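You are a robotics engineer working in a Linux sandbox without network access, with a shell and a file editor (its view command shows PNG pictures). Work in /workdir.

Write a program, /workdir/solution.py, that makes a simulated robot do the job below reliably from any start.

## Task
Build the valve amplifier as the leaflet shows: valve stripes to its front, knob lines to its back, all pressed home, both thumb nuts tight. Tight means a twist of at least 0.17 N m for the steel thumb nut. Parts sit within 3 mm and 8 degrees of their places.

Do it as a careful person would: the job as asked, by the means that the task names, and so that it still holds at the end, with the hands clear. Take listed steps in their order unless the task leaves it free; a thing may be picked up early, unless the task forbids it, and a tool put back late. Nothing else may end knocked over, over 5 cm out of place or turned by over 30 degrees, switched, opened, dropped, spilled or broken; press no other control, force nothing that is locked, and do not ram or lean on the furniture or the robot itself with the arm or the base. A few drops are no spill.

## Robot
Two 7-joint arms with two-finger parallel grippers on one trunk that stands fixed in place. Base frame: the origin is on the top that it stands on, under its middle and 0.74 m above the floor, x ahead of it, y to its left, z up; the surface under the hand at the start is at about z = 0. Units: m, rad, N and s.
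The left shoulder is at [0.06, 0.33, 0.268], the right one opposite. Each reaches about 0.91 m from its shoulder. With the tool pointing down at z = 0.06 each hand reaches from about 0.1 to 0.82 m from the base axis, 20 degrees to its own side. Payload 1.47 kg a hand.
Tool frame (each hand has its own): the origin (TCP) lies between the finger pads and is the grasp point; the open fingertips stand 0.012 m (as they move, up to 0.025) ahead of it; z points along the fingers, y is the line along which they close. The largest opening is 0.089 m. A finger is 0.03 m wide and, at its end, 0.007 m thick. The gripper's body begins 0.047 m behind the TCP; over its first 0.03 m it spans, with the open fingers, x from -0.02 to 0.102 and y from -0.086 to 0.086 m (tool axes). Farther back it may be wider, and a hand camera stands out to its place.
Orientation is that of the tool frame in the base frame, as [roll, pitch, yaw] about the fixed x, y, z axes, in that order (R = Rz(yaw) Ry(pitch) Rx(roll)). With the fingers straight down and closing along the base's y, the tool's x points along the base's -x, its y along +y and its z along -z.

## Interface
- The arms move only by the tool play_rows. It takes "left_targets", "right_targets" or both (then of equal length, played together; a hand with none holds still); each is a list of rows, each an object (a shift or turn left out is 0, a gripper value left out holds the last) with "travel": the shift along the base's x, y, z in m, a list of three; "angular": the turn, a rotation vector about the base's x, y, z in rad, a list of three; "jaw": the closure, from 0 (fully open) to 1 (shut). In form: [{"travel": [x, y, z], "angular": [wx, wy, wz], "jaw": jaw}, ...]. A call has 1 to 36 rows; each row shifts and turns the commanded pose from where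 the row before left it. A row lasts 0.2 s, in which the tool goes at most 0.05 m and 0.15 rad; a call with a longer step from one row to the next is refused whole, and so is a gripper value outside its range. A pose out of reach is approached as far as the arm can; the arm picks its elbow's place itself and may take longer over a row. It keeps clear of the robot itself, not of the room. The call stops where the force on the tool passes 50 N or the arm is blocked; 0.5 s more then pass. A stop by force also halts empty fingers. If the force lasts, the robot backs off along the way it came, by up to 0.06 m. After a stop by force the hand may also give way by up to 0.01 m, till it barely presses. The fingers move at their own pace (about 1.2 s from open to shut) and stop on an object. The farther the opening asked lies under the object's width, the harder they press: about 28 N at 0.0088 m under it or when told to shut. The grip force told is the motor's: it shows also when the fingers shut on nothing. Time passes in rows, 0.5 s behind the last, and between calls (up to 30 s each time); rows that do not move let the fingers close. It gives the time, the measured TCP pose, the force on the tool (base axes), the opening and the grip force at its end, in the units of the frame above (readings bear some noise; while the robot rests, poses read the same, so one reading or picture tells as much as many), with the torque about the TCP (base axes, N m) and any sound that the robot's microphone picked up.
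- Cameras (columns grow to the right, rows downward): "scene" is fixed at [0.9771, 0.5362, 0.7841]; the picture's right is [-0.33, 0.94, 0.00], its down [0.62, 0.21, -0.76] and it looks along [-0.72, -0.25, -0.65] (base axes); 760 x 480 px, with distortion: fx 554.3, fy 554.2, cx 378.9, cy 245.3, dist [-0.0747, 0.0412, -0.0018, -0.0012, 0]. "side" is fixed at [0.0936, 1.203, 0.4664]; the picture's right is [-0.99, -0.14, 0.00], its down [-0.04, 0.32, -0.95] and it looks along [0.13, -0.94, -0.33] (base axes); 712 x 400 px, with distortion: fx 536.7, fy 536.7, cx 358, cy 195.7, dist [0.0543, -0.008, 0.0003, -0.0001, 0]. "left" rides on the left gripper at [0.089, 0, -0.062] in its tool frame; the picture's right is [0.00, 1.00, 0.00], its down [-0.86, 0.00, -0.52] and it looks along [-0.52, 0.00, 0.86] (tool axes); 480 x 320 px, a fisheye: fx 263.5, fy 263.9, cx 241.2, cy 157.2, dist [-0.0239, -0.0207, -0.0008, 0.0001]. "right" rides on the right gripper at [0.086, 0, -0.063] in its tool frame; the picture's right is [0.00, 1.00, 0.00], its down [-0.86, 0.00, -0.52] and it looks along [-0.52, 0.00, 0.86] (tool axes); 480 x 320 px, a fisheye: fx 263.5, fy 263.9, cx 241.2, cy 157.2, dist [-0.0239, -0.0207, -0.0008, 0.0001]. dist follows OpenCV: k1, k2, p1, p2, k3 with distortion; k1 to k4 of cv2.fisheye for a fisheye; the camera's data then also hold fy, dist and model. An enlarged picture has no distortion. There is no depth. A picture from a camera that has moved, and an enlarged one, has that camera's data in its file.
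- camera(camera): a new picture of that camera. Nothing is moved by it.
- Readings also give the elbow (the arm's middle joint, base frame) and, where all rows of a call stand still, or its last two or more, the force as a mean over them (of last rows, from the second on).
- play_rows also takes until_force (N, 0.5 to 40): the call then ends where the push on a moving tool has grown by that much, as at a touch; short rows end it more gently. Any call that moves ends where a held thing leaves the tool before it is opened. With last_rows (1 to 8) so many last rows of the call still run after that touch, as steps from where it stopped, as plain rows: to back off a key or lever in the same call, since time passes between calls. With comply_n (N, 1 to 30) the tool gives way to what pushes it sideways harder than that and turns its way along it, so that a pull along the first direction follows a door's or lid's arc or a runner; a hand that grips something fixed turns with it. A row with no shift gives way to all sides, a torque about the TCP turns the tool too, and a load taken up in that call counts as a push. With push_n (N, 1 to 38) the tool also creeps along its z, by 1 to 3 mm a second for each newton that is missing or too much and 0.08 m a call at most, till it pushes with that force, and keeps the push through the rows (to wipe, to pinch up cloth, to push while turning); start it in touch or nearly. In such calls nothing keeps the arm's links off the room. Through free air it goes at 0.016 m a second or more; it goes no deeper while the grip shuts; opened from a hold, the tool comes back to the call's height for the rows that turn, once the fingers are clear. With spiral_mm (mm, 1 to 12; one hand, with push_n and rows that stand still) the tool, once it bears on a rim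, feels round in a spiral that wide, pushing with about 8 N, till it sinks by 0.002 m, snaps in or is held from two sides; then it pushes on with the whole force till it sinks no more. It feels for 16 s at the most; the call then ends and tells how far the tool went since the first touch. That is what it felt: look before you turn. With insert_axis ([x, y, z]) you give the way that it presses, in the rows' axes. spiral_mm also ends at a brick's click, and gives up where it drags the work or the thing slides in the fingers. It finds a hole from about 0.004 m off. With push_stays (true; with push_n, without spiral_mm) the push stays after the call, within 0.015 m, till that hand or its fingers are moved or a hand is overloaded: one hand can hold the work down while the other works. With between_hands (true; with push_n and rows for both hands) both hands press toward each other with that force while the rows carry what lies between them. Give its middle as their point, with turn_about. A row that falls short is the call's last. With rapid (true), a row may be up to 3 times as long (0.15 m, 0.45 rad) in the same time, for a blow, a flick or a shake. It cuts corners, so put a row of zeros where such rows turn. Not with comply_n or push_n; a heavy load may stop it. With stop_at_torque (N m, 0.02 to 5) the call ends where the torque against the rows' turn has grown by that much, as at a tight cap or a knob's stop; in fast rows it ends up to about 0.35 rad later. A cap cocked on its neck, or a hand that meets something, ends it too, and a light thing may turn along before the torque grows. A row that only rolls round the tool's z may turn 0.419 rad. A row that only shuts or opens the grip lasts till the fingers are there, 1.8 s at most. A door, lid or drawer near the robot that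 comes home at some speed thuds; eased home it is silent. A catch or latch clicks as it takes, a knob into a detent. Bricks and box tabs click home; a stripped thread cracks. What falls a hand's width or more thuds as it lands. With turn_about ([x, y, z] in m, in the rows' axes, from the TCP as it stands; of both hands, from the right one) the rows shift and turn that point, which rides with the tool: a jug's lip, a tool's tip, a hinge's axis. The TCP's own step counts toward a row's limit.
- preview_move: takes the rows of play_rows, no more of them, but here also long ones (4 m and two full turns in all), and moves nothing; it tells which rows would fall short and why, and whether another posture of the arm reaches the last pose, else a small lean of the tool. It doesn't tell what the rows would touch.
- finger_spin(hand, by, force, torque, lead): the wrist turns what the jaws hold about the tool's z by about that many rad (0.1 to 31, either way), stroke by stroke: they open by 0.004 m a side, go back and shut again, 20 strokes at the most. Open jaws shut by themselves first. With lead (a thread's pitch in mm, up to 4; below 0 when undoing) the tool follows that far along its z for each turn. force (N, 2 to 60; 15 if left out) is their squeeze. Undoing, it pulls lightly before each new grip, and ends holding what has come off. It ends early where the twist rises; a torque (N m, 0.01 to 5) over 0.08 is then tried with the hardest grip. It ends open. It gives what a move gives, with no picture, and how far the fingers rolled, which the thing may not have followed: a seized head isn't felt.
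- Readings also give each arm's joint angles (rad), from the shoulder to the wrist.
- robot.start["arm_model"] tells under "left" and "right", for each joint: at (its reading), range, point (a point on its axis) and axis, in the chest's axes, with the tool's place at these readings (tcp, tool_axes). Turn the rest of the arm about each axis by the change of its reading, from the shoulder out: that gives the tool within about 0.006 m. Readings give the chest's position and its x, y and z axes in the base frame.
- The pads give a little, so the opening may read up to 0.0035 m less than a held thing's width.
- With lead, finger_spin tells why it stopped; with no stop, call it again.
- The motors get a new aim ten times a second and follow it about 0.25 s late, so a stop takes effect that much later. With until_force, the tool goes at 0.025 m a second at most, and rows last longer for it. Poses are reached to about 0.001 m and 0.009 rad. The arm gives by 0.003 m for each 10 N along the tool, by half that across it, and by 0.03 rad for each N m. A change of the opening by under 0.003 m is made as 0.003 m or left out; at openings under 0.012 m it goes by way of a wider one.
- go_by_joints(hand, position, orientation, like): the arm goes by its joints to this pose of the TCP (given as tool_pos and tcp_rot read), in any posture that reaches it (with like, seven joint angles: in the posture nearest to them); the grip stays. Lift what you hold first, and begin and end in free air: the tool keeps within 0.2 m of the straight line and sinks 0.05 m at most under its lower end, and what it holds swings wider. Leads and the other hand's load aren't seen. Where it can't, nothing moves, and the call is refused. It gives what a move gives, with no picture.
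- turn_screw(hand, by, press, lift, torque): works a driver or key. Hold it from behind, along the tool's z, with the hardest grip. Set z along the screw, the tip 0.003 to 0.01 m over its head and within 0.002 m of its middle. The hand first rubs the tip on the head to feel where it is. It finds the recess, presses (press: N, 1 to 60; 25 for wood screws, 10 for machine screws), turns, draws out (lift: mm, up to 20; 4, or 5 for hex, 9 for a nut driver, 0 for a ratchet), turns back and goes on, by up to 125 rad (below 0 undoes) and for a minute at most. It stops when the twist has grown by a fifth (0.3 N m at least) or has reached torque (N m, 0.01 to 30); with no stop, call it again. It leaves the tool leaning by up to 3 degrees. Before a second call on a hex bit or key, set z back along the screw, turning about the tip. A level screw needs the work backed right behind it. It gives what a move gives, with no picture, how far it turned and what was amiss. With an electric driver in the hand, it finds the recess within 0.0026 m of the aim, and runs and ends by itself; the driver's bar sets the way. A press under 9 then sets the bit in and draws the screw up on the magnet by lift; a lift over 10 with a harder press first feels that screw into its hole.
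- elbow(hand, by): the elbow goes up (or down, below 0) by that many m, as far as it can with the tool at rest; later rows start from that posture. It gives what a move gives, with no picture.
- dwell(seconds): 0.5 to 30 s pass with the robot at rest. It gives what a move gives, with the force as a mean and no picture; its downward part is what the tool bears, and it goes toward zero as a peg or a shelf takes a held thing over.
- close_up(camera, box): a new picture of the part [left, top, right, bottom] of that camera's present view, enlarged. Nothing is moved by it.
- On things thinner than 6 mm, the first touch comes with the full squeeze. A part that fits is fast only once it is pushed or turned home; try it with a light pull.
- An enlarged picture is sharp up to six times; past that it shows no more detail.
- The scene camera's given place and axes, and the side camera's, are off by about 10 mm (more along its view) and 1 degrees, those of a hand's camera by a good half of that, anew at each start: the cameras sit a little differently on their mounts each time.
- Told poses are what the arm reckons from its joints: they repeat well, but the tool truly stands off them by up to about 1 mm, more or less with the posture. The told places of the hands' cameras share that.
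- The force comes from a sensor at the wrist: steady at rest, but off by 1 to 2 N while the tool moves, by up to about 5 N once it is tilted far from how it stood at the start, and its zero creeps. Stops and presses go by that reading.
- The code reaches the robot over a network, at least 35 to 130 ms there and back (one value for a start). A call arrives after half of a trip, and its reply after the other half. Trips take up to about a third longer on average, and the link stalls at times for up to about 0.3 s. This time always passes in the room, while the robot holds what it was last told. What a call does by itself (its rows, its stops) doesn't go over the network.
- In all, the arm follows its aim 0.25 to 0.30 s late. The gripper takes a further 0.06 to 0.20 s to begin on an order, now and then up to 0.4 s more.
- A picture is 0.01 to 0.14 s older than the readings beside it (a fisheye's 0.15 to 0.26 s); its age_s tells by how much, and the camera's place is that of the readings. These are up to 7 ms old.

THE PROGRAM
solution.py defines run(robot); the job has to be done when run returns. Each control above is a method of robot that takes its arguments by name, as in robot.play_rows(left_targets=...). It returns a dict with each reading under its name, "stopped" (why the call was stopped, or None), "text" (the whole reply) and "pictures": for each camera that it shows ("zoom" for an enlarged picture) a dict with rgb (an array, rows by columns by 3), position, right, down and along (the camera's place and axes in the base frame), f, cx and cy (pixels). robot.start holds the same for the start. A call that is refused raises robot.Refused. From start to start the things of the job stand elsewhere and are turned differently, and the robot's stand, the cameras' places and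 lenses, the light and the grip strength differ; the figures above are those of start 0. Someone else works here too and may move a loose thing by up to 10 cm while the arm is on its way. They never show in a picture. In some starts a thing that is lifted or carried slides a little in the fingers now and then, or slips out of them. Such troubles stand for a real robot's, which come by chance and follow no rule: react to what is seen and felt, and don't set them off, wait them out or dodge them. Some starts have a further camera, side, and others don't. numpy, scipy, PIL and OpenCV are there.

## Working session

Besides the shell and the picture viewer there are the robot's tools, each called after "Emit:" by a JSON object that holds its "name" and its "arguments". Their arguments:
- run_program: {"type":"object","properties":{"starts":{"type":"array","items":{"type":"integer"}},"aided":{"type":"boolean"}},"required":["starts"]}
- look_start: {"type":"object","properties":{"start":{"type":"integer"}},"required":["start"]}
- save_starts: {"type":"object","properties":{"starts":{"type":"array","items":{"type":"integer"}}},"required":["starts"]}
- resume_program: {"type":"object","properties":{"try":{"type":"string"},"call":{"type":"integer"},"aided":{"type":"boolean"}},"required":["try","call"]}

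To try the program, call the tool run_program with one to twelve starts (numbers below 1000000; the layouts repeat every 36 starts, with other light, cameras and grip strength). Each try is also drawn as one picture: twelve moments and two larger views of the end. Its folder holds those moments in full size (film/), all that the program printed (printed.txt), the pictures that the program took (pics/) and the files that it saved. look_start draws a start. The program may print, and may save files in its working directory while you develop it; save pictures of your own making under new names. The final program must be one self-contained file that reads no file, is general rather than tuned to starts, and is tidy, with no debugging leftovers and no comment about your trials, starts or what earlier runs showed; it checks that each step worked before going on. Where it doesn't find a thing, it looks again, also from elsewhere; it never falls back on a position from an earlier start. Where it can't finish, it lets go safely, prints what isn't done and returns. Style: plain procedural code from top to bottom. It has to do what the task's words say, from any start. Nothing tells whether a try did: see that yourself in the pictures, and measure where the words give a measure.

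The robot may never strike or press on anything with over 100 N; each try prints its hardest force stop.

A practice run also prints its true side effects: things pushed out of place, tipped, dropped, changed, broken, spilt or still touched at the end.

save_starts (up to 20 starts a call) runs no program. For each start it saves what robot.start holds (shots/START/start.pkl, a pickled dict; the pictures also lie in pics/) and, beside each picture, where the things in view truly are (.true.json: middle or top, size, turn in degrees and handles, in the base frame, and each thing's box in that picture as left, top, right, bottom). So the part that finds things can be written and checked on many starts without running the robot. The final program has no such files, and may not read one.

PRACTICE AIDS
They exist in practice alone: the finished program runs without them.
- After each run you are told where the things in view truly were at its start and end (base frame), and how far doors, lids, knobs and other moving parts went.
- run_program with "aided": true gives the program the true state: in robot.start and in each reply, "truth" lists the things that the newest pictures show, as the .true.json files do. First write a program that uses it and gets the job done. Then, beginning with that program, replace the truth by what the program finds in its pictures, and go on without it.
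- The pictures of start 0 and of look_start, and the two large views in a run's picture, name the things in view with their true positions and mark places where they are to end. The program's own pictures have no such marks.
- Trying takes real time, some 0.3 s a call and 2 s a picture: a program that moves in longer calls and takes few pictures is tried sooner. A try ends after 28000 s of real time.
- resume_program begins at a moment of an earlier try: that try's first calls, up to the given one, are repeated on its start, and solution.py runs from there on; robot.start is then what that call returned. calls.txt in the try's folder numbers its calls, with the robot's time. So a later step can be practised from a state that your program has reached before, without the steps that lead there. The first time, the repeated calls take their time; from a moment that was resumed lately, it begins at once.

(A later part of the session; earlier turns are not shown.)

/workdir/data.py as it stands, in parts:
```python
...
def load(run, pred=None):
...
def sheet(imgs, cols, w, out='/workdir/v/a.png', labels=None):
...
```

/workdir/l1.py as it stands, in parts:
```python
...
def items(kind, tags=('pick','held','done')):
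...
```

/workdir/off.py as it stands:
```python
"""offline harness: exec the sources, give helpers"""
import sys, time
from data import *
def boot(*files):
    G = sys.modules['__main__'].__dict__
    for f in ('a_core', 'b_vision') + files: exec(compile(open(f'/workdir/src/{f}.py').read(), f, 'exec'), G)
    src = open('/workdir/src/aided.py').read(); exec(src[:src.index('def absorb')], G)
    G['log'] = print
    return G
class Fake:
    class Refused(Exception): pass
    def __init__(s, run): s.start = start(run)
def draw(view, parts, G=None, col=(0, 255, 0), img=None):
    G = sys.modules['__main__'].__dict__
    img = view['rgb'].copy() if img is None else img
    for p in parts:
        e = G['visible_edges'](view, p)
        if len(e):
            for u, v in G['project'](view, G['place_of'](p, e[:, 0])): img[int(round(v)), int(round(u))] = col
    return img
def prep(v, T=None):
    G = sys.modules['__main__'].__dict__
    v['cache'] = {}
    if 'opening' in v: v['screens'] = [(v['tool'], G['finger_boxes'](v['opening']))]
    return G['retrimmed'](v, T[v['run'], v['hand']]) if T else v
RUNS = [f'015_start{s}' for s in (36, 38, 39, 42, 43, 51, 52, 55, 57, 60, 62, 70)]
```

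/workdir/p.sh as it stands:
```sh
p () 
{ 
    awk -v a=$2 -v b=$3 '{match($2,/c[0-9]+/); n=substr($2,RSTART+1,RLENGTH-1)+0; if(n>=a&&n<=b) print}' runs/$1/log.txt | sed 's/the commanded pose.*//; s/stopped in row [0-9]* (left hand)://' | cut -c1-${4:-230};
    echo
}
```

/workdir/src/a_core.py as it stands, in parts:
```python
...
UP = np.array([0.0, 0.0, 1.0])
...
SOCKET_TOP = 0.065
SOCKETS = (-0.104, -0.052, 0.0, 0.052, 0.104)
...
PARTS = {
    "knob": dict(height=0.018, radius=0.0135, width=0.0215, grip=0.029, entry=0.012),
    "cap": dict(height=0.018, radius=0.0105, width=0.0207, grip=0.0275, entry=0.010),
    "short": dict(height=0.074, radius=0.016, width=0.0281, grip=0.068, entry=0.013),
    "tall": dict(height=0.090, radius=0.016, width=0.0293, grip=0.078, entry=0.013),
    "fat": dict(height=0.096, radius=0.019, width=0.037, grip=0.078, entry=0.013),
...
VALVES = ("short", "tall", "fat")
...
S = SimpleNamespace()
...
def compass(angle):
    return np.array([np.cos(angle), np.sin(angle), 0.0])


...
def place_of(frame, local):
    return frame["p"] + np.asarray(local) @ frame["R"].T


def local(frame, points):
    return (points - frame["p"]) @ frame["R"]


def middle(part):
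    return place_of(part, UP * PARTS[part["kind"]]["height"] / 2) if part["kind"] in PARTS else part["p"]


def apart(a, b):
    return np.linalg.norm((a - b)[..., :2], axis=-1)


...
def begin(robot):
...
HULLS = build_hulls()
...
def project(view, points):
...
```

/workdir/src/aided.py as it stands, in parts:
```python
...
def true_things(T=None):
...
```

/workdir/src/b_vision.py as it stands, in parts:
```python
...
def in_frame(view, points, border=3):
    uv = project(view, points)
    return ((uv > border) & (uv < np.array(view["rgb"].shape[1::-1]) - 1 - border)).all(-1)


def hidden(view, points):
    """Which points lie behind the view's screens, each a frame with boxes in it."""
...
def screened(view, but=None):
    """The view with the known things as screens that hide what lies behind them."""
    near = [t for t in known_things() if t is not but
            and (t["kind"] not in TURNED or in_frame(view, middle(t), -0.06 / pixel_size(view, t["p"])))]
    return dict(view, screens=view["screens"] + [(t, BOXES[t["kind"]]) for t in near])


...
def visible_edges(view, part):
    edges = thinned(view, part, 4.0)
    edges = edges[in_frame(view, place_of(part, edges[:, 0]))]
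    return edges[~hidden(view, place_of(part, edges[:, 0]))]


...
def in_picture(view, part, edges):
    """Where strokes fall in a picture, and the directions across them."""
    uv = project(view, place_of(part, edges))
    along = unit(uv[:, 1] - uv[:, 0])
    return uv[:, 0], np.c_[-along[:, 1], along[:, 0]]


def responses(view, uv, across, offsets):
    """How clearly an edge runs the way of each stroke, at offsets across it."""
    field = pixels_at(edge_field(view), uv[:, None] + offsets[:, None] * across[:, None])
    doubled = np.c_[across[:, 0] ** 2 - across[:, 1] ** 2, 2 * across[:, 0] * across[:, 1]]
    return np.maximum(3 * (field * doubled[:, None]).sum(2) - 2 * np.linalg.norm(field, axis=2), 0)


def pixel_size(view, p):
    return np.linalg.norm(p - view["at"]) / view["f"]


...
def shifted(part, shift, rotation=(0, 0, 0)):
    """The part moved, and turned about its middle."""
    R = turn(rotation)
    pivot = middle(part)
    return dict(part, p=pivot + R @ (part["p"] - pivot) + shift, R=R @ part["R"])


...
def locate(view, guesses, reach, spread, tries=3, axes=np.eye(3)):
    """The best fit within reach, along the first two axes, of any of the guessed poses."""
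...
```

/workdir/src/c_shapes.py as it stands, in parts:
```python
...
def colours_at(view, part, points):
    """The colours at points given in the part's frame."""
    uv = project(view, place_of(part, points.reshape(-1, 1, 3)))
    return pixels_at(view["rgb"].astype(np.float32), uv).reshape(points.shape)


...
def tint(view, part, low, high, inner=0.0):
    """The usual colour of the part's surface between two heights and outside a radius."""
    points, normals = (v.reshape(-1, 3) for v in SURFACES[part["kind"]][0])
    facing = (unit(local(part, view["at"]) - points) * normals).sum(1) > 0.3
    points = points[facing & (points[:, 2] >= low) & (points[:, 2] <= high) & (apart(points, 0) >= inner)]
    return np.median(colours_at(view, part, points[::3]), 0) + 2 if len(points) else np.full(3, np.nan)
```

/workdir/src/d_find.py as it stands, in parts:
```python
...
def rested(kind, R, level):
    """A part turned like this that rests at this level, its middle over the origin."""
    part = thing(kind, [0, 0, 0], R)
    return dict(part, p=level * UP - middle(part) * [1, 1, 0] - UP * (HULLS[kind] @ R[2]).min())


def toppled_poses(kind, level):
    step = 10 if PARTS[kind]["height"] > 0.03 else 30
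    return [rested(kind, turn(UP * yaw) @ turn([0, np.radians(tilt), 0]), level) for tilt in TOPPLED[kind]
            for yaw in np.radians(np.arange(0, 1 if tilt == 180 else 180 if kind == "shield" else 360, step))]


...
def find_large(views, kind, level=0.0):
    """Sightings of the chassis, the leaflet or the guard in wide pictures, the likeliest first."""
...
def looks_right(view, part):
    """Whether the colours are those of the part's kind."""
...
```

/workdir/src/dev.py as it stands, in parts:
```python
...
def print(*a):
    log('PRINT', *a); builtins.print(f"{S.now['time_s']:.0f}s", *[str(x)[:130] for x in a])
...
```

```bash
cd /workdir && . ./p.sh; grep -n 'DONE first shield\|DONE second shield' runs/017_start74/log.txt; awk '/DONE first shield/,/DONE second shield/' runs/017_start74/log.txt | cut -c1-210; echo; awk '/DONE first tall/,/fingers missed/' runs/017_start88/log.txt | cut -c1-230; echo; awk '/DONE TONE/,/RECOGNISE/' runs/017_start78/log.txt | cut -c1-200
```

```text
271:[388s c229] DONE first shield 
308:[456s c262] DONE second shield 
[388s c229] DONE first shield 
[388s c229]   HOLD 0.0 left [0.5259, 0.5179, 0.0285] [-1.0, -28.0]
[392s c230]  . swing/rise l [0.3048, 0.3088, 0.2998] F [0.4, -0.1, 0.2] w 0.0475 q3,7 0.14 1.349 
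[394s c231]  . travel/swing l [0.5259, 0.5182, 0.3206] F [0.4, -0.3, -1.0] w 0.0475 q3,7 0.005 -0.36 
[397s c232]  . pick_toppled/travel l [0.5255, 0.5175, 0.0901] F [0.1, 0.1, -1.0] w 0.0589 q3,7 0.003 -0.278 
[397s c233] EXAMINE shield sc 0.55 at [0.512, 0.518, 0.0191] yaw -88 tilt 90 ERR [1.0, -0.0, 0.1] yaw -177.3 truetilt 90
[399s c234]  . take/travel l [0.5266, 0.5168, 0.092] F [0.3, 0.2, -1.0] w 0.0589 q3,7 0.003 -0.278 
[403s c235]  . take/feel_along l [0.5263, 0.5174, 0.029] F [0.4, -0.4, -0.9] w 0.0589 q3,7 0.0 -0.26 
[404s c236]  . take/set_fingers l [0.5264, 0.5174, 0.0292] F [0.4, -0.4, -0.6] w 0.0375 q3,7 0.0 -0.26 
[405s c237]  . take/rise l [0.5266, 0.518, 0.0506] F [0.4, 0.0, -1.6] w 0.0375 q3,7 -0.002 -0.269 
[408s c238]  . swing/rise l [0.5265, 0.5174, 0.2984] F [0.2, -0.1, -1.3] w 0.0375 q3,7 -0.016 -0.358 
[413s c239]  . travel/swing l [0.5139, 0.5275, 0.3199] F [-2.1, 1.2, 1.4] w 0.0375 q3,7 0.04 -2.251 
[416s c240]  . put_down/travel l [0.5132, 0.5282, 0.0869] F [-1.9, 1.1, 1.5] w 0.0375 q3,7 -0.01 -2.58 
[416s c241] LOAD shield sc 0.00 at [0.5118, 0.5182, 0.0716] yaw -108 tilt 1 ERR [0.8, 0.2, -0.4] yaw -113.0 truetilt 1 in tool [-37.9421, -0.3959, 31.2593]
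[418s c242]  . put_down l [0.5137, 0.5286, 0.0656] F [-2.1, 1.3, 1.7] w 0.0375 q3,7 0.0 -2.592 
[421s c243]  . put_down/feel_along l [0.5136, 0.5285, 0.0481] F [-2.5, 1.0, 2.5] w 0.0375 q3,7 0.003 -2.604  TOUCH; 
[422s c244]  . let_go/set_fingers l [0.5136, 0.5285, 0.048] F [-2.3, 1.1, 2.0] w 0.0548 q3,7 0.003 -2.604 
[424s c245]  . put_down/rise l [0.5132, 0.5289, 0.1077] F [-2.2, 1.2, 2.1] w 0.0548 q3,7 0.016 -2.552 
[424s c245]   grasp 1.8131 left [259.0, 239.0] 0.0
[426s c246]  . swing/rise l [0.5125, 0.529, 0.3002] F [-2.3, 1.3, 1.4] w 0.0548 q3,7 0.082 -2.274 
[428s c247]  . travel/swing l [0.512, 0.5176, 0.3201] F [0.3, -0.3, -0.1] w 0.0548 q3,7 0.016 -2.154 
[430s c248]  . pick_upright/travel l [0.5122, 0.5182, 0.1159] F [0.5, -0.4, 0.1] w 0.0589 q3,7 0.007 -2.152 
[430s c249] EXAMINE shield sc 0.68 at [0.5121, 0.5174, 0.033] yaw -91 tilt 0 ERR [0.1, -0.6, -0.0] yaw -95.8 truetilt 0
[430s c249]   grasp 1.8085 left [259.0, 239.0] 0.0
[432s c250]  . take/travel l [0.5123, 0.5183, 0.1161] F [0.3, -0.4, 0.1] w 0.0589 q3,7 0.007 -2.152 
[436s c251]  . take/feel_along l [0.512, 0.5181, 0.0539] F [0.2, -0.3, 0.1] w 0.0589 q3,7 0.009 -2.149 
[437s c252]  . take/set_fingers l [0.5119, 0.518, 0.0539] F [0.2, -0.3, 0.5] w 0.0375 q3,7 0.009 -2.15 
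[439s c253]  . take/rise l [0.5123, 0.5183, 0.0756] F [0.4, 0.1, -0.4] w 0.0375 q3,7 0.009 -2.15 
[442s c254]  . lower_onto/travel l [0.3049, 0.2574, 0.2018] F [0.3, -0.2, -0.2] w 0.0375 q3,7 0.262 -2.009 
[442s c255] LOAD shield sc 0.00 at [0.3053, 0.2569, 0.1806] yaw -91 tilt 0 ERR [0.3, -0.1, -0.4] yaw -75.5 truetilt 0 in tool [0.1695, -0.5181, 54.1607]
[442s c256] CHASSIS chassis sc 0.74 at [0.3044, 0.2043, 0.0] yaw -91 tilt 0 ERR [0.4, 0.3, -0.0] yaw 0.2 truetilt 0
[444s c257]  . fit_load/lower_onto l [0.3046, 0.2575, 0.186] F [0.5, 0.0, -0.3] w 0.0375 q3,7 0.269 -2.007 
[452s c258]  . lower_onto/feel_along l [0.3047, 0.2571, 0.1061] F [0.0, 0.1, 0.7] w 0.0375 q3,7 0.328 -2.009  TOUCH; 
[453s c259]  . let_go/set_fingers l [0.3047, 0.2571, 0.106] F [0.4, 0.0, 0.3] w 0.0481 q3,7 0.326 -2.018 
[455s c260]  . inspect_seat/rise l [0.3041, 0.2574, 0.1679] F [0.6, 0.0, 0.0] w 0.0481 q3,7 0.271 -2.007 
[456s c261]  . inspect_seat/rest l [0.3043, 0.2574, 0.1677] F [0.6, -0.2, 0.2] w 0.0481 q3,7 0.271 -2.007 
[456s c262] SEAT shield sc 0.72 at [0.3046, 0.2564, 0.0852] yaw -91 tilt 0 ERR [0.6, -0.6, 0.2] yaw -74.8 truetilt 0 MISS [-0.3, -0.7, 0.2] skew -0.0
[456s c262] DONE second shield 

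[590s c320] DONE first tall valve snap
[590s c320]   HOLD 0.136 left [0.2598, 0.5462, 0.0393] [69.0, -34.0]
[592s c321]  . swing/rise l [0.2629, 0.1973, 0.3] F [0.0, 0.2, -0.1] w 0.038 q3,7 0.546 1.562 
[595s c322]  . travel/swing l [0.2591, 0.5468, 0.3196] F [-0.9, 0.5, -0.1] w 0.038 q3,7 -0.037 0.265 
[597s c323]  . pick_toppled/travel l [0.2601, 0.5455, 0.1011] F [-0.8, 0.2, 0.4] w 0.0491 q3,7 -0.056 0.182 
[597s c324] EXAMINE tall sc 0.46 at [0.252, 0.529, 0.0239] yaw -99 tilt 91 ERR [1.0, -0.0, -0.1] yaw -78.6 truetilt 91
[599s c325]  . take/travel l [0.2591, 0.5464, 0.1001] F [-0.9, 0.2, 0.4] w 0.0491 q3,7 -0.058 0.18 
[603s c326]  . take/feel_along l [0.2597, 0.5466, 0.0495] F [-0.4, 1.2, 1.0] w 0.0491 q3,7 -0.061 0.148  TOUCH; 
[604s c327]  . take/set_fingers l [0.2593, 0.5462, 0.0493] F [-1.0, 0.1, 0.3] w 0.0611 q3,7 -0.061 0.148 
[604s c327] PRINT second tall valve: the fingers missed the tall

[176s c105] DONE TONE knob snap
[176s c105]   grasp 2.3563 left [300.0, 193.0] 0.0
[184s c106]  . pick_upright/travel l [0.219, -0.0883, 0.0818] F [0.2, 0.3, -0.3] w 0.0416 q3,7 0.496 0.276 
[184s c107] EXAMINE knob sc 0.66 at [0.2185, -0.0895, 0.018] yaw -0 tilt 1 ERR [-1.5, 0.5, -0.0] yaw 110.0 truetilt 0
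[184s c107]   mark 0.78 yaw -110.6
[184s c107]   grasp 2.1226 left [-61.0, -57.0] 0.0
[186s c108]  . take/travel l [0.2187, -0.0892, 0.0831] F [0.2, 0.4, -0.5] w 0.0416 q3,7 0.499 0.269 
[189s c109]  . take/feel_along l [0.2186, -0.0894, 0.0376] F [0.2, 0.3, -0.1] w 0.0416 q3,7 0.45 0.347 
[190s c110]  . take/set_fingers l [0.2186, -0.0893, 0.0375] F [-0.2, 0.2, -0.2] w 0.0 q3,7 0.45 0.347 
[192s c111]  . take/set_fingers l [0.2186, -0.0893, 0.0375] F [-0.1, 0.1, -0.3] w 0.034 q3,7 0.45 0.347 
[192s c111] PRINT VOLUME knob: the fingers missed the knob
[193s c112]  . recover/rise l [0.2184, -0.0898, 0.0573] F [0.1, 0.4, -0.3] w 0.034 q3,7 0.476 0.314 
[195s c113]  . recover/rise l [0.2179, -0.0891, 0.2492] F [0.2, 0.6, -0.6] w 0.034 q3,7 0.522 0.113 
[196s c114]  . swing/rise l [0.2179, -0.0894, 0.2996] F [0.1, 0.6, -0.4] w 0.034 q3,7 0.515 0.106 
[198s c115]  . overview/swing l [0.3801, -0.037, 0.3636] F [0.1, 0.3, 0.0] w 0.034 q3,7 0.086 -0.899 
[199s c116]  . search_for/overview l [0.3805, -0.0378, 0.3636] F [0.5, 0.5, -0.3] w 0.0 q3,7 0.086 -0.906 
[199s c120] RECOGNISE knob T 1.43 [0.237, -0.121, 0.009] -> knob sc 0.53 at [0.2412, -0.1213, 0.0194] yaw -180 tilt 173 ERR [1.2, 0.7, 1.4] yaw -72.0 truetilt 0
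```

```bash
cd /workdir && cat > r1.py <<'E'
from off import *
boot('c_shapes','d_find','e_work')
def restore(v):
    st=v['state']; S.trim=st['trim']
    for k in ('chassis','leaflet','loose','fitted','held','vacated','calibrated'): setattr(S,k,st[k])
    return prep(v)
if __name__=='__main__':
  ims=[];labs=[]
  for run,c in (('017_start75',48),('017_start88',69),('017_start72',68),('017_start72',60),('017_start72',61),('017_start74',60),('017_start78',57),('017_start77',90)):
    begin(Fake(run)); v=restore(load(run,lambda d:d['call']==c)[0])
    T=[t for t in true_things(v['truth']) if t['kind'] in PARTS]
    t=min(T,key=lambda t:np.linalg.norm(project(v,middle(t))-240))
    sv=screened(v)
    f=locate(sv,[t],.012,[.003,.003,.005,0,0,0])
    print(run,c,t['kind'],round(f['score'],2),((f['p']-t['p'])*1000).round(1),looks_right(sv,f),np.median(v['rgb'][::8,::8]),tint(v,f,PARTS[t['kind']]['height']-.009,1), np.linalg.norm(v['at']-t['p']))
    im=draw(sv,[f]); u,w=project(v,middle(t)).astype(int); r=170 if t['kind'] in VALVES else 80
    ims.append(im[max(w-r,0):w+r,max(u-r,0):u+r]); labs.append(t['kind'])
  sheet(ims,4,380,labels=labs)
E
python3 r1.py
```

```text
017_start75 48 tall 0.41 [1.2 0.1 3.8] True 87.0 [50.82715  47.007812 36.501953] 0.387998366315701
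017_start88 69 cap 0.56 [-2.1 -5.8 -7.2] True 120.0 [168.38477   82.42529   61.796875] 0.3739523020173986
017_start72 68 cap 0.61 [-2.8 -1.8 -6.1] True 104.0 [145.10449   72.87207   58.796875] 0.39346917998919484
017_start72 60 nut 0.43 [-1.2 -0.8 -1. ] True 79.0 [84.12109  76.4375   63.976562] 0.40987737734125385
017_start72 61 nut 0.4 [-1.  -0.7 -0.8] True 74.0 [75.78516  68.96582  59.075195] 0.39485993450751095
017_start74 60 nut 0.72 [-0.6 -0.1 -1.8] True 87.0 [192.11426 179.71094 155.41797] 0.3884940412036032
017_start78 57 nut 0.38 [-1.5  3.2 -1.1] True 92.0 [83.86084  74.92383  60.837402] 0.38731710625417476
017_start77 90 cap 0.57 [-0.5  1.5 -6.3] True 116.0 [147.79297   28.976562  20.      ] 0.363271971527081
```

View /workdir/v/a.png

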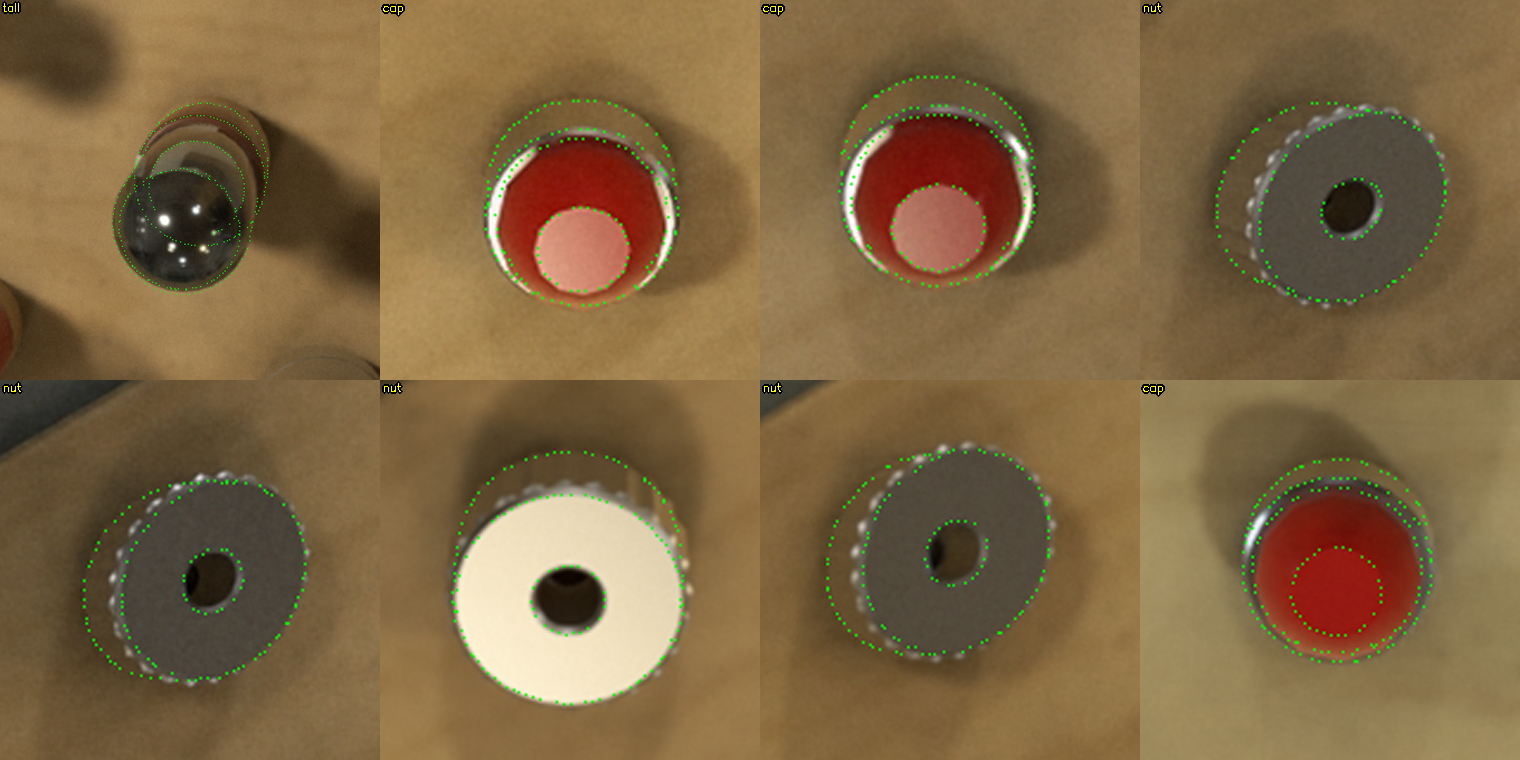

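```bash
cd /workdir && cat > r2.py <<'E'
from r1 import *
import r1
boot('c_shapes','d_find','e_work')
exec(open('r1.py').read().split("boot(")[1].split('\n',1)[1].split("if __name__")[0])
for run in ['017_start72','017_start74','017_start75','017_start77','017_start78','017_start88']+RUNS:
    begin(Fake(run)); V=[prep(v) for v in load(run,lambda d:d['dist'] is not None and d['call']<40)]
    ch=[t for v in V for t in true_things(v['truth']) if t['kind']=='chassis'][0]
    t0=time.time(); F=find_large(V,'chassis')
    print(run,'%.1fs'%(time.time()-t0),' '.join('%s%.2f'%('*' if apart(f['p'],ch['p'])<.02 else '',f['score'])+('' if apart(f['p'],ch['p'])<.02 else str(f['p'][:2].round(2).tolist())) for f in F))
E
sed -i 's/^from r1 import \*$/from off import */; /^import r1$/d' r2.py; python3 - <<'E'
s=open('/workdir/off.py').read()
s+='''
RUNS2 = [f'017_start{s}' for s in (72, 74, 75, 77, 78, 88)]
def restore(v):
    S = sys.modules['__main__'].S
    st = v['state']; S.trim = dict(st['trim'])
    for k in ('chassis', 'leaflet', 'loose', 'fitted', 'held', 'vacated', 'calibrated'): setattr(S, k, st[k])
    return prep(v)
'''
open('/workdir/off.py','w').write(s)
E
sed -i '/^exec(open/d' r2.py; python3 r2.py
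```

```text
017_start72 5.5s *0.44 *0.41 0.28[0.28, 0.27] 0.24[0.27, 0.32] 0.12[0.38, 0.23] 0.12[0.55, 0.2] 0.08[0.73, 0.02] 0.08[0.31, -0.14]
017_start74 5.5s *0.47 *0.45 0.31[0.3, 0.26] 0.30[0.31, 0.15] 0.15[0.66, 0.06] 0.11[0.75, 0.48] 0.10[0.64, 0.25] 0.08[0.71, 0.48]
017_start75 5.6s *0.44 0.29[0.3, 0.24] 0.17[0.71, 0.33] 0.12[0.8, -0.0] 0.11[0.64, 0.19] 0.10[0.79, 0.44] 0.09[0.72, -0.01] 0.06[0.7, 0.49]
017_start77 7.8s *0.45 0.20[0.68, 0.03] 0.15[0.72, -0.19] 0.14[0.79, 0.2] 0.12[0.77, -0.17] 0.10[0.67, 0.15] 0.09[0.74, 0.2] 0.08[0.78, -0.52]
017_start78 5.9s *0.46 *0.44 0.31[0.28, 0.15] 0.30[0.3, 0.25] 0.14[0.66, 0.08] 0.10[0.6, 0.22] 0.10[0.74, 0.33] 0.09[0.73, 0.03]
017_start88 5.8s *0.48 0.32[0.28, 0.24] 0.13[0.67, 0.11] 0.11[0.29, -0.14] 0.10[0.73, 0.0] 0.08[0.67, 0.54] 0.08[0.65, 0.61] 0.06[0.66, 0.58]
015_start36 6.0s *0.46 *0.42 0.36[0.28, 0.16] 0.35[0.27, 0.17] 0.31[0.27, 0.28] 0.18[0.27, 0.38] 0.09[0.58, 0.2] 0.09[0.77, 0.57]
015_start38 6.5s *0.46 *0.46 0.13[0.65, 0.35] 0.13[0.72, 0.12] 0.11[0.75, 0.48] 0.09[0.65, 0.25] 0.09[0.66, 0.65] 0.08[0.7, 0.01]
015_start39 6.4s *0.48 0.15[0.72, 0.05] 0.13[0.46, 0.52] 0.13[0.77, 0.43] 0.12[0.65, 0.18] 0.12[0.67, 0.07] 0.10[0.7, 0.25] 0.10[0.78, 0.36]
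015_start42 6.5s *0.47 *0.44 0.33[0.31, 0.25] 0.13[0.67, 0.29] 0.11[0.66, 0.08] 0.08[0.45, 0.42] 0.07[0.67, 0.5] 0.06[0.67, 0.58]
015_start43 6.4s *0.46 *0.45 0.33[0.29, 0.24] 0.30[0.29, 0.14] 0.26[0.28, 0.29] 0.12[0.73, 0.42] 0.10[0.66, 0.52] 0.06[0.73, 0.03]
015_start51 6.4s 0.30[0.34, -0.14] 0.13[0.79, 0.27] 0.13[0.75, 0.07] 0.11[0.69, -0.17] 0.10[0.75, -0.12] 0.07[0.71, 0.24] 0.06[0.7, 0.37] 0.05[0.7, 0.32]
015_start52 6.5s *0.48 *0.47 0.31[0.28, 0.25] 0.13[0.63, 0.32] 0.13[0.69, 0.28] 0.11[0.66, 0.11] 0.10[0.74, 0.5] 0.09[0.7, 0.56]
015_start55 6.4s *0.43 *0.40 0.26[0.28, 0.27] 0.12[0.7, 0.4] 0.11[0.67, 0.2] 0.10[0.71, -0.03] 0.09[0.75, 0.54] 0.07[0.74, 0.46]
015_start57 6.4s *0.45 *0.43 0.31[0.3, 0.25] 0.11[0.75, 0.44] 0.11[0.61, 0.06] 0.10[0.73, 0.42] 0.10[0.7, 0.41] 0.09[0.69, 0.02]
015_start60 6.3s *0.43 0.29[0.28, 0.26] 0.10[0.65, 0.5] 0.10[0.72, 0.4] 0.09[0.66, 0.52] 0.08[0.77, 0.61] 0.08[0.57, 0.2] 0.06[0.64, 0.61]
015_start62 6.4s *0.44 *0.43 0.29[0.27, 0.27] 0.16[0.79, 0.57] 0.15[0.62, 0.32] 0.12[0.67, 0.1] 0.07[0.68, 0.67] 0.05[0.8, 0.57]
015_start70 6.4s *0.45 *0.44 0.30[0.27, 0.25] 0.18[0.8, 0.04] 0.11[0.75, 0.46] 0.11[0.75, 0.53] 0.10[0.75, 0.45] 0.06[0.66, 0.6]
```

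```bash
cd /workdir && cat > r3.py <<'E'
from off import *
boot('c_shapes','d_find','e_work')
ims=[];labs=[]
for run in RUNS2:
    begin(Fake(run)); V=[restore(v) for v in load(run,lambda d:'confirmed' in d['stack'] and d['call']<30)]
    for v in V[:2]:
        ch=[t for t in true_things(v['truth']) if t['kind']=='chassis'][0]
        f=locate(v,[ch],.016,[0.004, 0.004, 0.005, 0.01, 0.01, 0.03],2)
        k,r,d=(colours_at(v,f,np.array([[x,y,SOCKET_TOP] for x in SOCKETS])).mean(1).round() for y in (-0.0135, 0.0135, 0.025))
        print(run,v['call'],round(f['score'],2),looks_right(v,f),k,r,d)
        ims.append(draw(v,[f])); labs.append(f"{run} {v['call']}")
sheet(ims[:6],3,480,labels=labs)
E
python3 r3.py
```

```text
017_start72 25 0.63 False [23. 52. 42. 24. 21.] [ 24. 178. 156. 112. 103.] [56. 56. 54. 30. 19.]
017_start72 26 0.62 False [15. 44. 32. 18. 16.] [ 20. 151. 132.  91.  86.] [44. 46. 44. 26. 17.]
017_start74 25 0.64 False [26. 58. 41. 29. 29.] [ 26. 176. 153. 116. 118.] [56. 51. 50. 34. 23.]
017_start74 26 0.63 False [25. 57. 37. 29. 30.] [ 26. 174. 154. 119. 121.] [55. 51. 49. 35. 23.]
017_start75 26 0.57 False [67. 57. 44. 26. 20.] [ 18. 105. 154. 107. 105.] [21. 27. 49. 33. 24.]
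017_start75 28 0.63 True [62. 54. 35. 18. 21.] [ 48. 166. 146. 112. 119.] [22. 51. 47. 33. 26.]
017_start77 25 0.66 True [48. 55. 48. 44. 40.] [146. 166. 157. 145. 159.] [44. 54. 54. 45. 46.]
017_start78 26 0.63 True [19. 38. 27. 27. 29.] [133. 134. 115.  91.  96.] [43. 38. 33. 25. 29.]
017_start88 27 0.7 True [33. 44. 33. 34. 31.] [151. 150. 125.  97.  95.] [49. 44. 40. 24. 27.]
```

View /workdir/v/a.png

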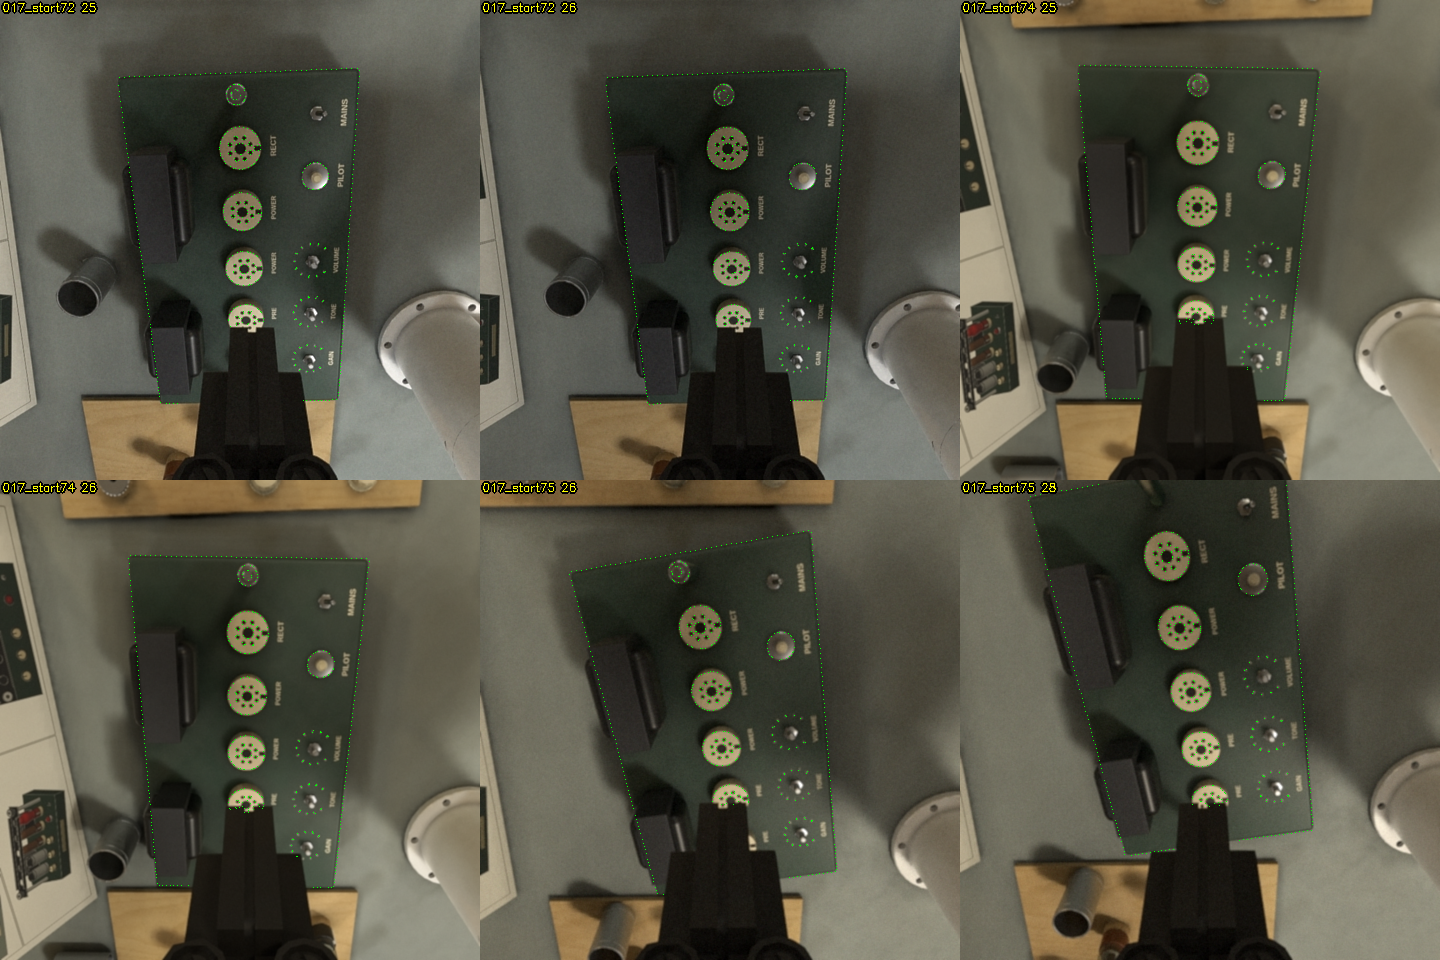

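```bash
cd /workdir && cat > r4.py <<'E'
from off import *
boot('c_shapes','d_find','e_work')
T=pickle.load(open('trims.pkl','rb'))
from collections import defaultdict
out=defaultdict(list); poses=[]
for run in RUNS+RUNS2:
    begin(Fake(run))
    for v in load(run,lambda d:d['dist'] is None and d['call']<95 and d.get('truth')):
        v=restore(v) if 'state' in v else prep(v,T)
        if v['at'][2]<.3 or v['f']<900: continue
        TT=true_things(v['truth']); S.loose=[t for t in TT if t['kind'] in PARTS]; S.fitted=[]; S.chassis=([t for t in TT if t['kind']=='chassis']+[None])[0]; S.leaflet=None
        for t in S.loose:
            if t['kind']=='guard' or not in_frame(v,place_of(t,HULLS[t['kind']]),0).all(): continue
            sv=screened(v,t)
            if t['tilt']>30: G=[shifted(s,middle(t)*[1,1,0]) for s in toppled_poses(t['kind'],middle(t)[2]-PARTS[t['kind']]['radius'])]
            else: G=[t]
            f=locate(sv,G,.012,[.003,.003,.001]+[.1*(t['tilt']>3)]*3)
            if f['score']<.3 or hidden(sv,middle(f)[None])[0]: continue
            poses.append((run,v['call'],dict(f,tilt=t['tilt'])))
            h=PARTS[t['kind']]['height']; k=t['kind']+'T'*(t['tilt']>30)
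            light=np.median(v['rgb'][::8,::8])
            bands={'knob':[(0,h,.003)],'cap':[(.01,.0165,0)],'nut':[(h-.0002,h,.005)],'shield':[(0,h,.019)]}.get(t['kind'],[(.014,.029,.015),(h-.009,h,0)])
            for i,b in enumerate(bands):
                c=tint(v,f,*b); out[k,i].append([c[0]/c[1],c[2]/c[1],c[1]/light])
            if t['kind'] in VALVES:
                c=np.median(colours_at(v,f,np.linspace(.042,h-.02,12)[:,None]*UP),0)+2; out[k,'axis'].append([c[0]/c[1],c[2]/c[1],c[1]/light])
pickle.dump(poses,open('poses.pkl','wb'))
for k,a in sorted(out.items(),key=str):
    a=np.array(a); n=len(a); a=a[~np.isnan(a).any(1)]
    print(k,n,len(a),' | '.join(nm+' '+' '.join('%.2f'%q for q in np.percentile(a[:,i],[0,3,50,97,100])) for i,nm in enumerate(('r/g','b/g','g/l'))))
E
time python3 r4.py
```

```text
Traceback (most recent call last):
  File "/workdir/r4.py", line 9, in <module>
    v=restore(v) if 'state' in v else prep(v,T)
      ~~~~~~~^^^
  File "/workdir/off.py", line 32, in restore
    for k in ('chassis', 'leaflet', 'loose', 'fitted', 'held', 'vacated', 'calibrated'): setattr(S, k, st[k])
                                                                                                       ~~^^^
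KeyError: 'vacated'

real	0m0.692s
user	0m0.777s
sys	0m0.078s
```

```bash
cd /workdir && sed -i "s/setattr(S, k, st\[k\])/setattr(S, k, st.get(k, []))/" off.py && sed -i "s/v=restore(v) if 'state' in v else prep(v,T)/v=restore(v) if run in RUNS2 else prep(v,T)/" r4.py && time python3 r4.py
```

```text
('cap', 0) 21 21 r/g 2.88 2.90 3.17 4.08 4.28 | b/g 0.51 0.51 0.57 0.65 0.65 | g/l 0.30 0.30 0.38 0.42 0.43
('fat', 'axis') 19 19 r/g 0.99 1.03 1.13 1.20 1.21 | b/g 0.66 0.69 0.80 0.90 0.94 | g/l 0.37 0.38 0.45 0.69 0.72
('fat', 0) 19 2 r/g 1.91 1.92 2.04 2.16 2.16 | b/g 0.56 0.56 0.57 0.58 0.59 | g/l 0.49 0.50 0.53 0.57 0.57
('fat', 1) 19 19 r/g 1.02 1.02 1.07 1.14 1.17 | b/g 0.79 0.79 0.82 0.88 0.90 | g/l 0.45 0.46 0.50 0.59 0.61
('knob', 0) 91 91 r/g 1.03 1.05 1.12 1.20 1.21 | b/g 0.71 0.72 0.76 0.82 0.83 | g/l 1.23 1.29 1.59 2.13 2.53
('nut', 0) 57 57 r/g 0.96 0.98 1.09 1.18 1.20 | b/g 0.80 0.80 0.86 0.96 1.00 | g/l 0.73 0.82 0.99 2.19 2.56
('shield', 0) 39 39 r/g 0.97 0.98 1.07 1.20 1.23 | b/g 0.65 0.77 0.86 0.94 0.94 | g/l 0.69 0.70 0.86 1.14 1.34
('shieldT', 0) 10 10 r/g 0.97 0.98 1.07 1.10 1.10 | b/g 0.86 0.86 0.89 0.94 0.94 | g/l 0.85 0.85 0.91 1.24 1.30
('short', 'axis') 50 50 r/g 1.02 1.03 1.15 1.22 1.23 | b/g 0.67 0.68 0.77 0.91 0.94 | g/l 0.25 0.27 0.36 0.77 1.11
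('short', 0) 50 29 r/g 1.16 1.18 1.25 1.33 1.33 | b/g 0.58 0.59 0.64 0.69 0.69 | g/l 0.28 0.29 0.39 0.62 0.66
('short', 1) 50 50 r/g 0.97 0.98 1.07 1.13 1.18 | b/g 0.75 0.80 0.84 0.91 0.92 | g/l 0.39 0.40 0.45 0.57 0.65
('tall', 'axis') 35 35 r/g 0.98 1.01 1.14 1.22 1.22 | b/g 0.66 0.68 0.77 0.88 0.92 | g/l 0.28 0.28 0.39 0.57 0.58
('tall', 0) 35 18 r/g 1.44 1.45 1.54 1.64 1.64 | b/g 0.49 0.49 0.54 0.62 0.63 | g/l 0.30 0.30 0.37 0.55 0.55
('tall', 1) 35 35 r/g 0.98 1.00 1.08 1.14 1.20 | b/g 0.76 0.76 0.83 0.89 0.92 | g/l 0.39 0.39 0.44 0.54 0.54
('tallT', 'axis') 3 3 r/g 1.00 1.01 1.07 1.07 1.07 | b/g 0.86 0.86 0.93 0.95 0.95 | g/l 0.33 0.34 0.49 0.51 0.52
('tallT', 0) 3 3 r/g 1.65 1.66 1.74 1.78 1.78 | b/g 0.56 0.56 0.56 0.57 0.57 | g/l 0.46 0.47 0.54 0.55 0.56
('tallT', 1) 3 3 r/g 1.10 1.10 1.18 1.26 1.26 | b/g 0.66 0.66 0.67 0.86 0.87 | g/l 0.51 0.52 0.61 0.70 0.70
real	0m37.309s
user	0m36.320s
sys	0m0.682s
```

```bash
cd /workdir && cat > r5.py <<'E'
from off import *
boot('c_shapes','d_find','e_work')
T=pickle.load(open('trims.pkl','rb'))
rows=[]
def balanced(view,part):
    edges=visible_edges(view,part)
    if len(edges)<20: return 0.
    uv,across=in_picture(view,part,edges); slack=max(1.0,0.0003/pixel_size(view,part['p']))
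    r=responses(view,uv,across,np.linspace(-slack,slack,5)).max(1)
    W=np.array([(across@compass(a)[:2])**6 for a in np.arange(6)*np.pi/6])
    return float((W@r/(W.sum(1)+1)).min())
KINDS=[k for k in PARTS if k!='guard']
def run_view(v,centre,level,TT,only=None):
    sv=screened(v)
    for kind in only or KINDS:
        for top in (False,True):
            shapes=toppled_poses(kind,level) if top else [rested(kind,np.eye(3),level)]
            f=locate(sv,[shifted(s,centre*[1,1,0]) for s in shapes],.018,[.003,.003,.001]+[.15*top]*3,2)
            if f['score']<.25: continue
            near=[t for t in TT if t['kind'] in PARTS and np.linalg.norm(middle(t)-middle(f))<.03]
            ok=any(t['kind']==kind and np.linalg.norm(middle(t)-middle(f))<.008 and (t['tilt']>30)==top for t in near)
            rows.append(dict(run=v['run'],call=v['call'],part=f,top=top,ok=ok,near=[t['kind'] for t in near],bal=balanced(sv,f)))
for run in sys.argv[2:]:
    begin(Fake(run))
    for v in load(run,lambda d:'take_stock' in d['stack']):
        restore(v); v=prep(v); c=v['at']+v['axes'][:,2]*(0.025-v['at'][2])/v['axes'][2,2]
        if abs(local(S.chassis,c))[:2].__lt__([.2,.13]).all(): continue
        run_view(v,c,.005,true_things(v['truth']))
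pickle.dump(rows,open(sys.argv[1],'wb'))
E
(timeout 560 python3 r5.py n1.pkl 017_start75 017_start74 & timeout 560 python3 r5.py n2.pkl 017_start88; wait); python3 - <<'E'
import pickle,numpy as np
R=pickle.load(open('/workdir/n1.pkl','rb'))+pickle.load(open('/workdir/n2.pkl','rb'))
from collections import defaultdict
D=defaultdict(list)
for r in R: D[r['part']['kind'],r['top'],'OK' if r['ok'] else 'near' if r['near'] else 'none'].append((r['part']['score'],r['bal']))
for k,a in sorted(D.items()):
    a=sorted(a,key=lambda x:x[1]*(1 if k[2]=='OK' else -1)); print(k,len(a),' '.join('%.2f/%.2f'%x for x in a[:7]))
E
```

```text
('cap', False, 'OK') 3 0.54/0.47 0.56/0.50 0.56/0.51
('cap', False, 'near') 6 0.26/0.22 0.25/0.21 0.25/0.21 0.25/0.21 0.25/0.20 0.27/0.06
('cap', False, 'none') 5 0.32/0.23 0.26/0.21 0.36/0.14 0.30/0.04 0.26/0.00
('cap', True, 'near') 25 0.73/0.68 0.68/0.63 0.67/0.62 0.69/0.61 0.64/0.58 0.57/0.49 0.54/0.48
('cap', True, 'none') 30 0.73/0.58 0.67/0.56 0.62/0.55 0.63/0.54 0.48/0.26 0.56/0.25 0.27/0.19
('fat', False, 'near') 10 0.37/0.33 0.33/0.30 0.29/0.27 0.31/0.24 0.26/0.22 0.30/0.21 0.27/0.19
('fat', False, 'none') 5 0.27/0.22 0.76/0.20 0.40/0.18 0.39/0.13 0.38/0.03
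('fat', True, 'near') 9 0.40/0.30 0.34/0.29 0.38/0.21 0.29/0.17 0.36/0.16 0.34/0.15 0.28/0.14
('fat', True, 'none') 8 0.26/0.12 0.27/0.10 0.29/0.10 0.28/0.06 0.34/0.06 0.27/0.06 0.26/0.02
('knob', False, 'OK') 5 0.62/0.56 0.66/0.61 0.66/0.62 0.70/0.65 0.72/0.66
('knob', False, 'near') 9 0.39/0.30 0.34/0.22 0.32/0.22 0.30/0.21 0.33/0.21 0.33/0.21 0.25/0.18
('knob', False, 'none') 15 0.42/0.31 0.33/0.22 0.29/0.21 0.30/0.21 0.41/0.21 0.35/0.21 0.27/0.20
('knob', True, 'near') 23 0.54/0.49 0.54/0.48 0.84/0.46 0.49/0.44 0.52/0.43 0.44/0.37 0.43/0.35
('knob', True, 'none') 33 0.62/0.38 0.61/0.38 0.45/0.37 0.56/0.35 0.54/0.35 0.47/0.30 0.48/0.29
('nut', False, 'OK') 8 0.41/0.35 0.64/0.57 0.66/0.58 0.69/0.60 0.71/0.63 0.67/0.63 0.72/0.66
('nut', False, 'near') 10 0.36/0.30 0.38/0.29 0.32/0.26 0.29/0.24 0.32/0.20 0.39/0.16 0.25/0.15
('nut', False, 'none') 16 0.69/0.50 0.68/0.48 0.53/0.46 0.53/0.43 0.66/0.42 0.36/0.32 0.36/0.32
('nut', True, 'near') 24 0.70/0.63 0.62/0.58 0.61/0.56 0.62/0.54 0.63/0.49 0.60/0.45 0.46/0.42
('nut', True, 'none') 32 0.59/0.36 0.48/0.34 0.48/0.33 0.47/0.33 0.45/0.30 0.35/0.30 0.54/0.29
('shield', False, 'OK') 6 0.37/0.01 0.52/0.48 0.55/0.49 0.62/0.56 0.58/0.56 0.69/0.66
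('shield', False, 'near') 2 0.35/0.11 0.26/0.03
('shield', False, 'none') 2 0.34/0.22 0.27/0.21
('shield', True, 'OK') 1 0.56/0.48
('shield', True, 'near') 10 0.38/0.26 0.36/0.26 0.40/0.25 0.31/0.23 0.33/0.23 0.30/0.21 0.34/0.21
('shield', True, 'none') 13 0.41/0.34 0.26/0.15 0.25/0.15 0.25/0.10 0.36/0.08 0.36/0.05 0.46/0.05
('short', False, 'OK') 5 0.61/0.55 0.64/0.56 0.73/0.63 0.69/0.63 0.74/0.64
('short', False, 'near') 5 0.40/0.36 0.37/0.33 0.27/0.21 0.76/0.20 0.59/0.03
('short', False, 'none') 3 0.30/0.26 0.35/0.18 0.41/0.15
('short', True, 'near') 5 0.80/0.42 0.43/0.38 0.34/0.27 0.28/0.13 0.53/0.06
('short', True, 'none') 16 0.31/0.25 0.38/0.21 0.32/0.20 0.30/0.19 0.27/0.16 0.25/0.16 0.26/0.15
('tall', False, 'OK') 2 0.54/0.46 0.61/0.56
('tall', False, 'near') 8 0.54/0.46 0.53/0.40 0.36/0.32 0.39/0.32 0.35/0.29 0.38/0.27 0.36/0.26
('tall', False, 'none') 6 0.30/0.27 0.25/0.24 0.76/0.20 0.38/0.18 0.42/0.16 0.59/0.03
('tall', True, 'OK') 7 0.46/0.38 0.48/0.38 0.47/0.40 0.48/0.41 0.48/0.41 0.49/0.42 0.49/0.43
('tall', True, 'near') 3 0.26/0.17 0.26/0.15 0.38/0.08
('tall', True, 'none') 10 0.31/0.20 0.29/0.20 0.37/0.20 0.25/0.16 0.45/0.16 0.32/0.13 0.25/0.11
```

```bash
cd /workdir && cat > r6.py <<'E'
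from off import *
boot('c_shapes','d_find','e_work')
R=pickle.load(open('n1.pkl','rb'))+pickle.load(open('n2.pkl','rb'))
R=[r for r in R if not r['ok'] and r['bal']>.33 and r['part']['kind'] not in r['near']]
R.sort(key=lambda r:-r['bal']); seen=[];ims=[];labs=[]
V={(v['run'],v['call']):v for run in {r['run'] for r in R} for v in load(run,lambda d:'take_stock' in d['stack'])}
begin(Fake(RUNS2[0]))
for r in R:
    key=(r['run'],r['part']['kind'],r['top'],tuple((middle(r['part'])[:2]/.02).round()))
    if key in seen: continue
    seen.append(key); v=restore(V[r['run'],r['call']]); f=r['part']
    im=draw(v,[f]); u,w=project(v,middle(f)).astype(int); q=170 if PARTS[f['kind']]['height']>.03 else 75
    im=cv2.getRectSubPix(im,(2*q,2*q),(float(u),float(w)))
    ims.append(im); labs.append(f"{f['kind']}{'T'*r['top']} {f['score']:.2f}/{r['bal']:.2f} {r['run'][-2:]} c{r['call']}")
print(len(ims)); sheet(ims[:40],8,190,labels=labs)
E
python3 r6.py
```

```text
31
```

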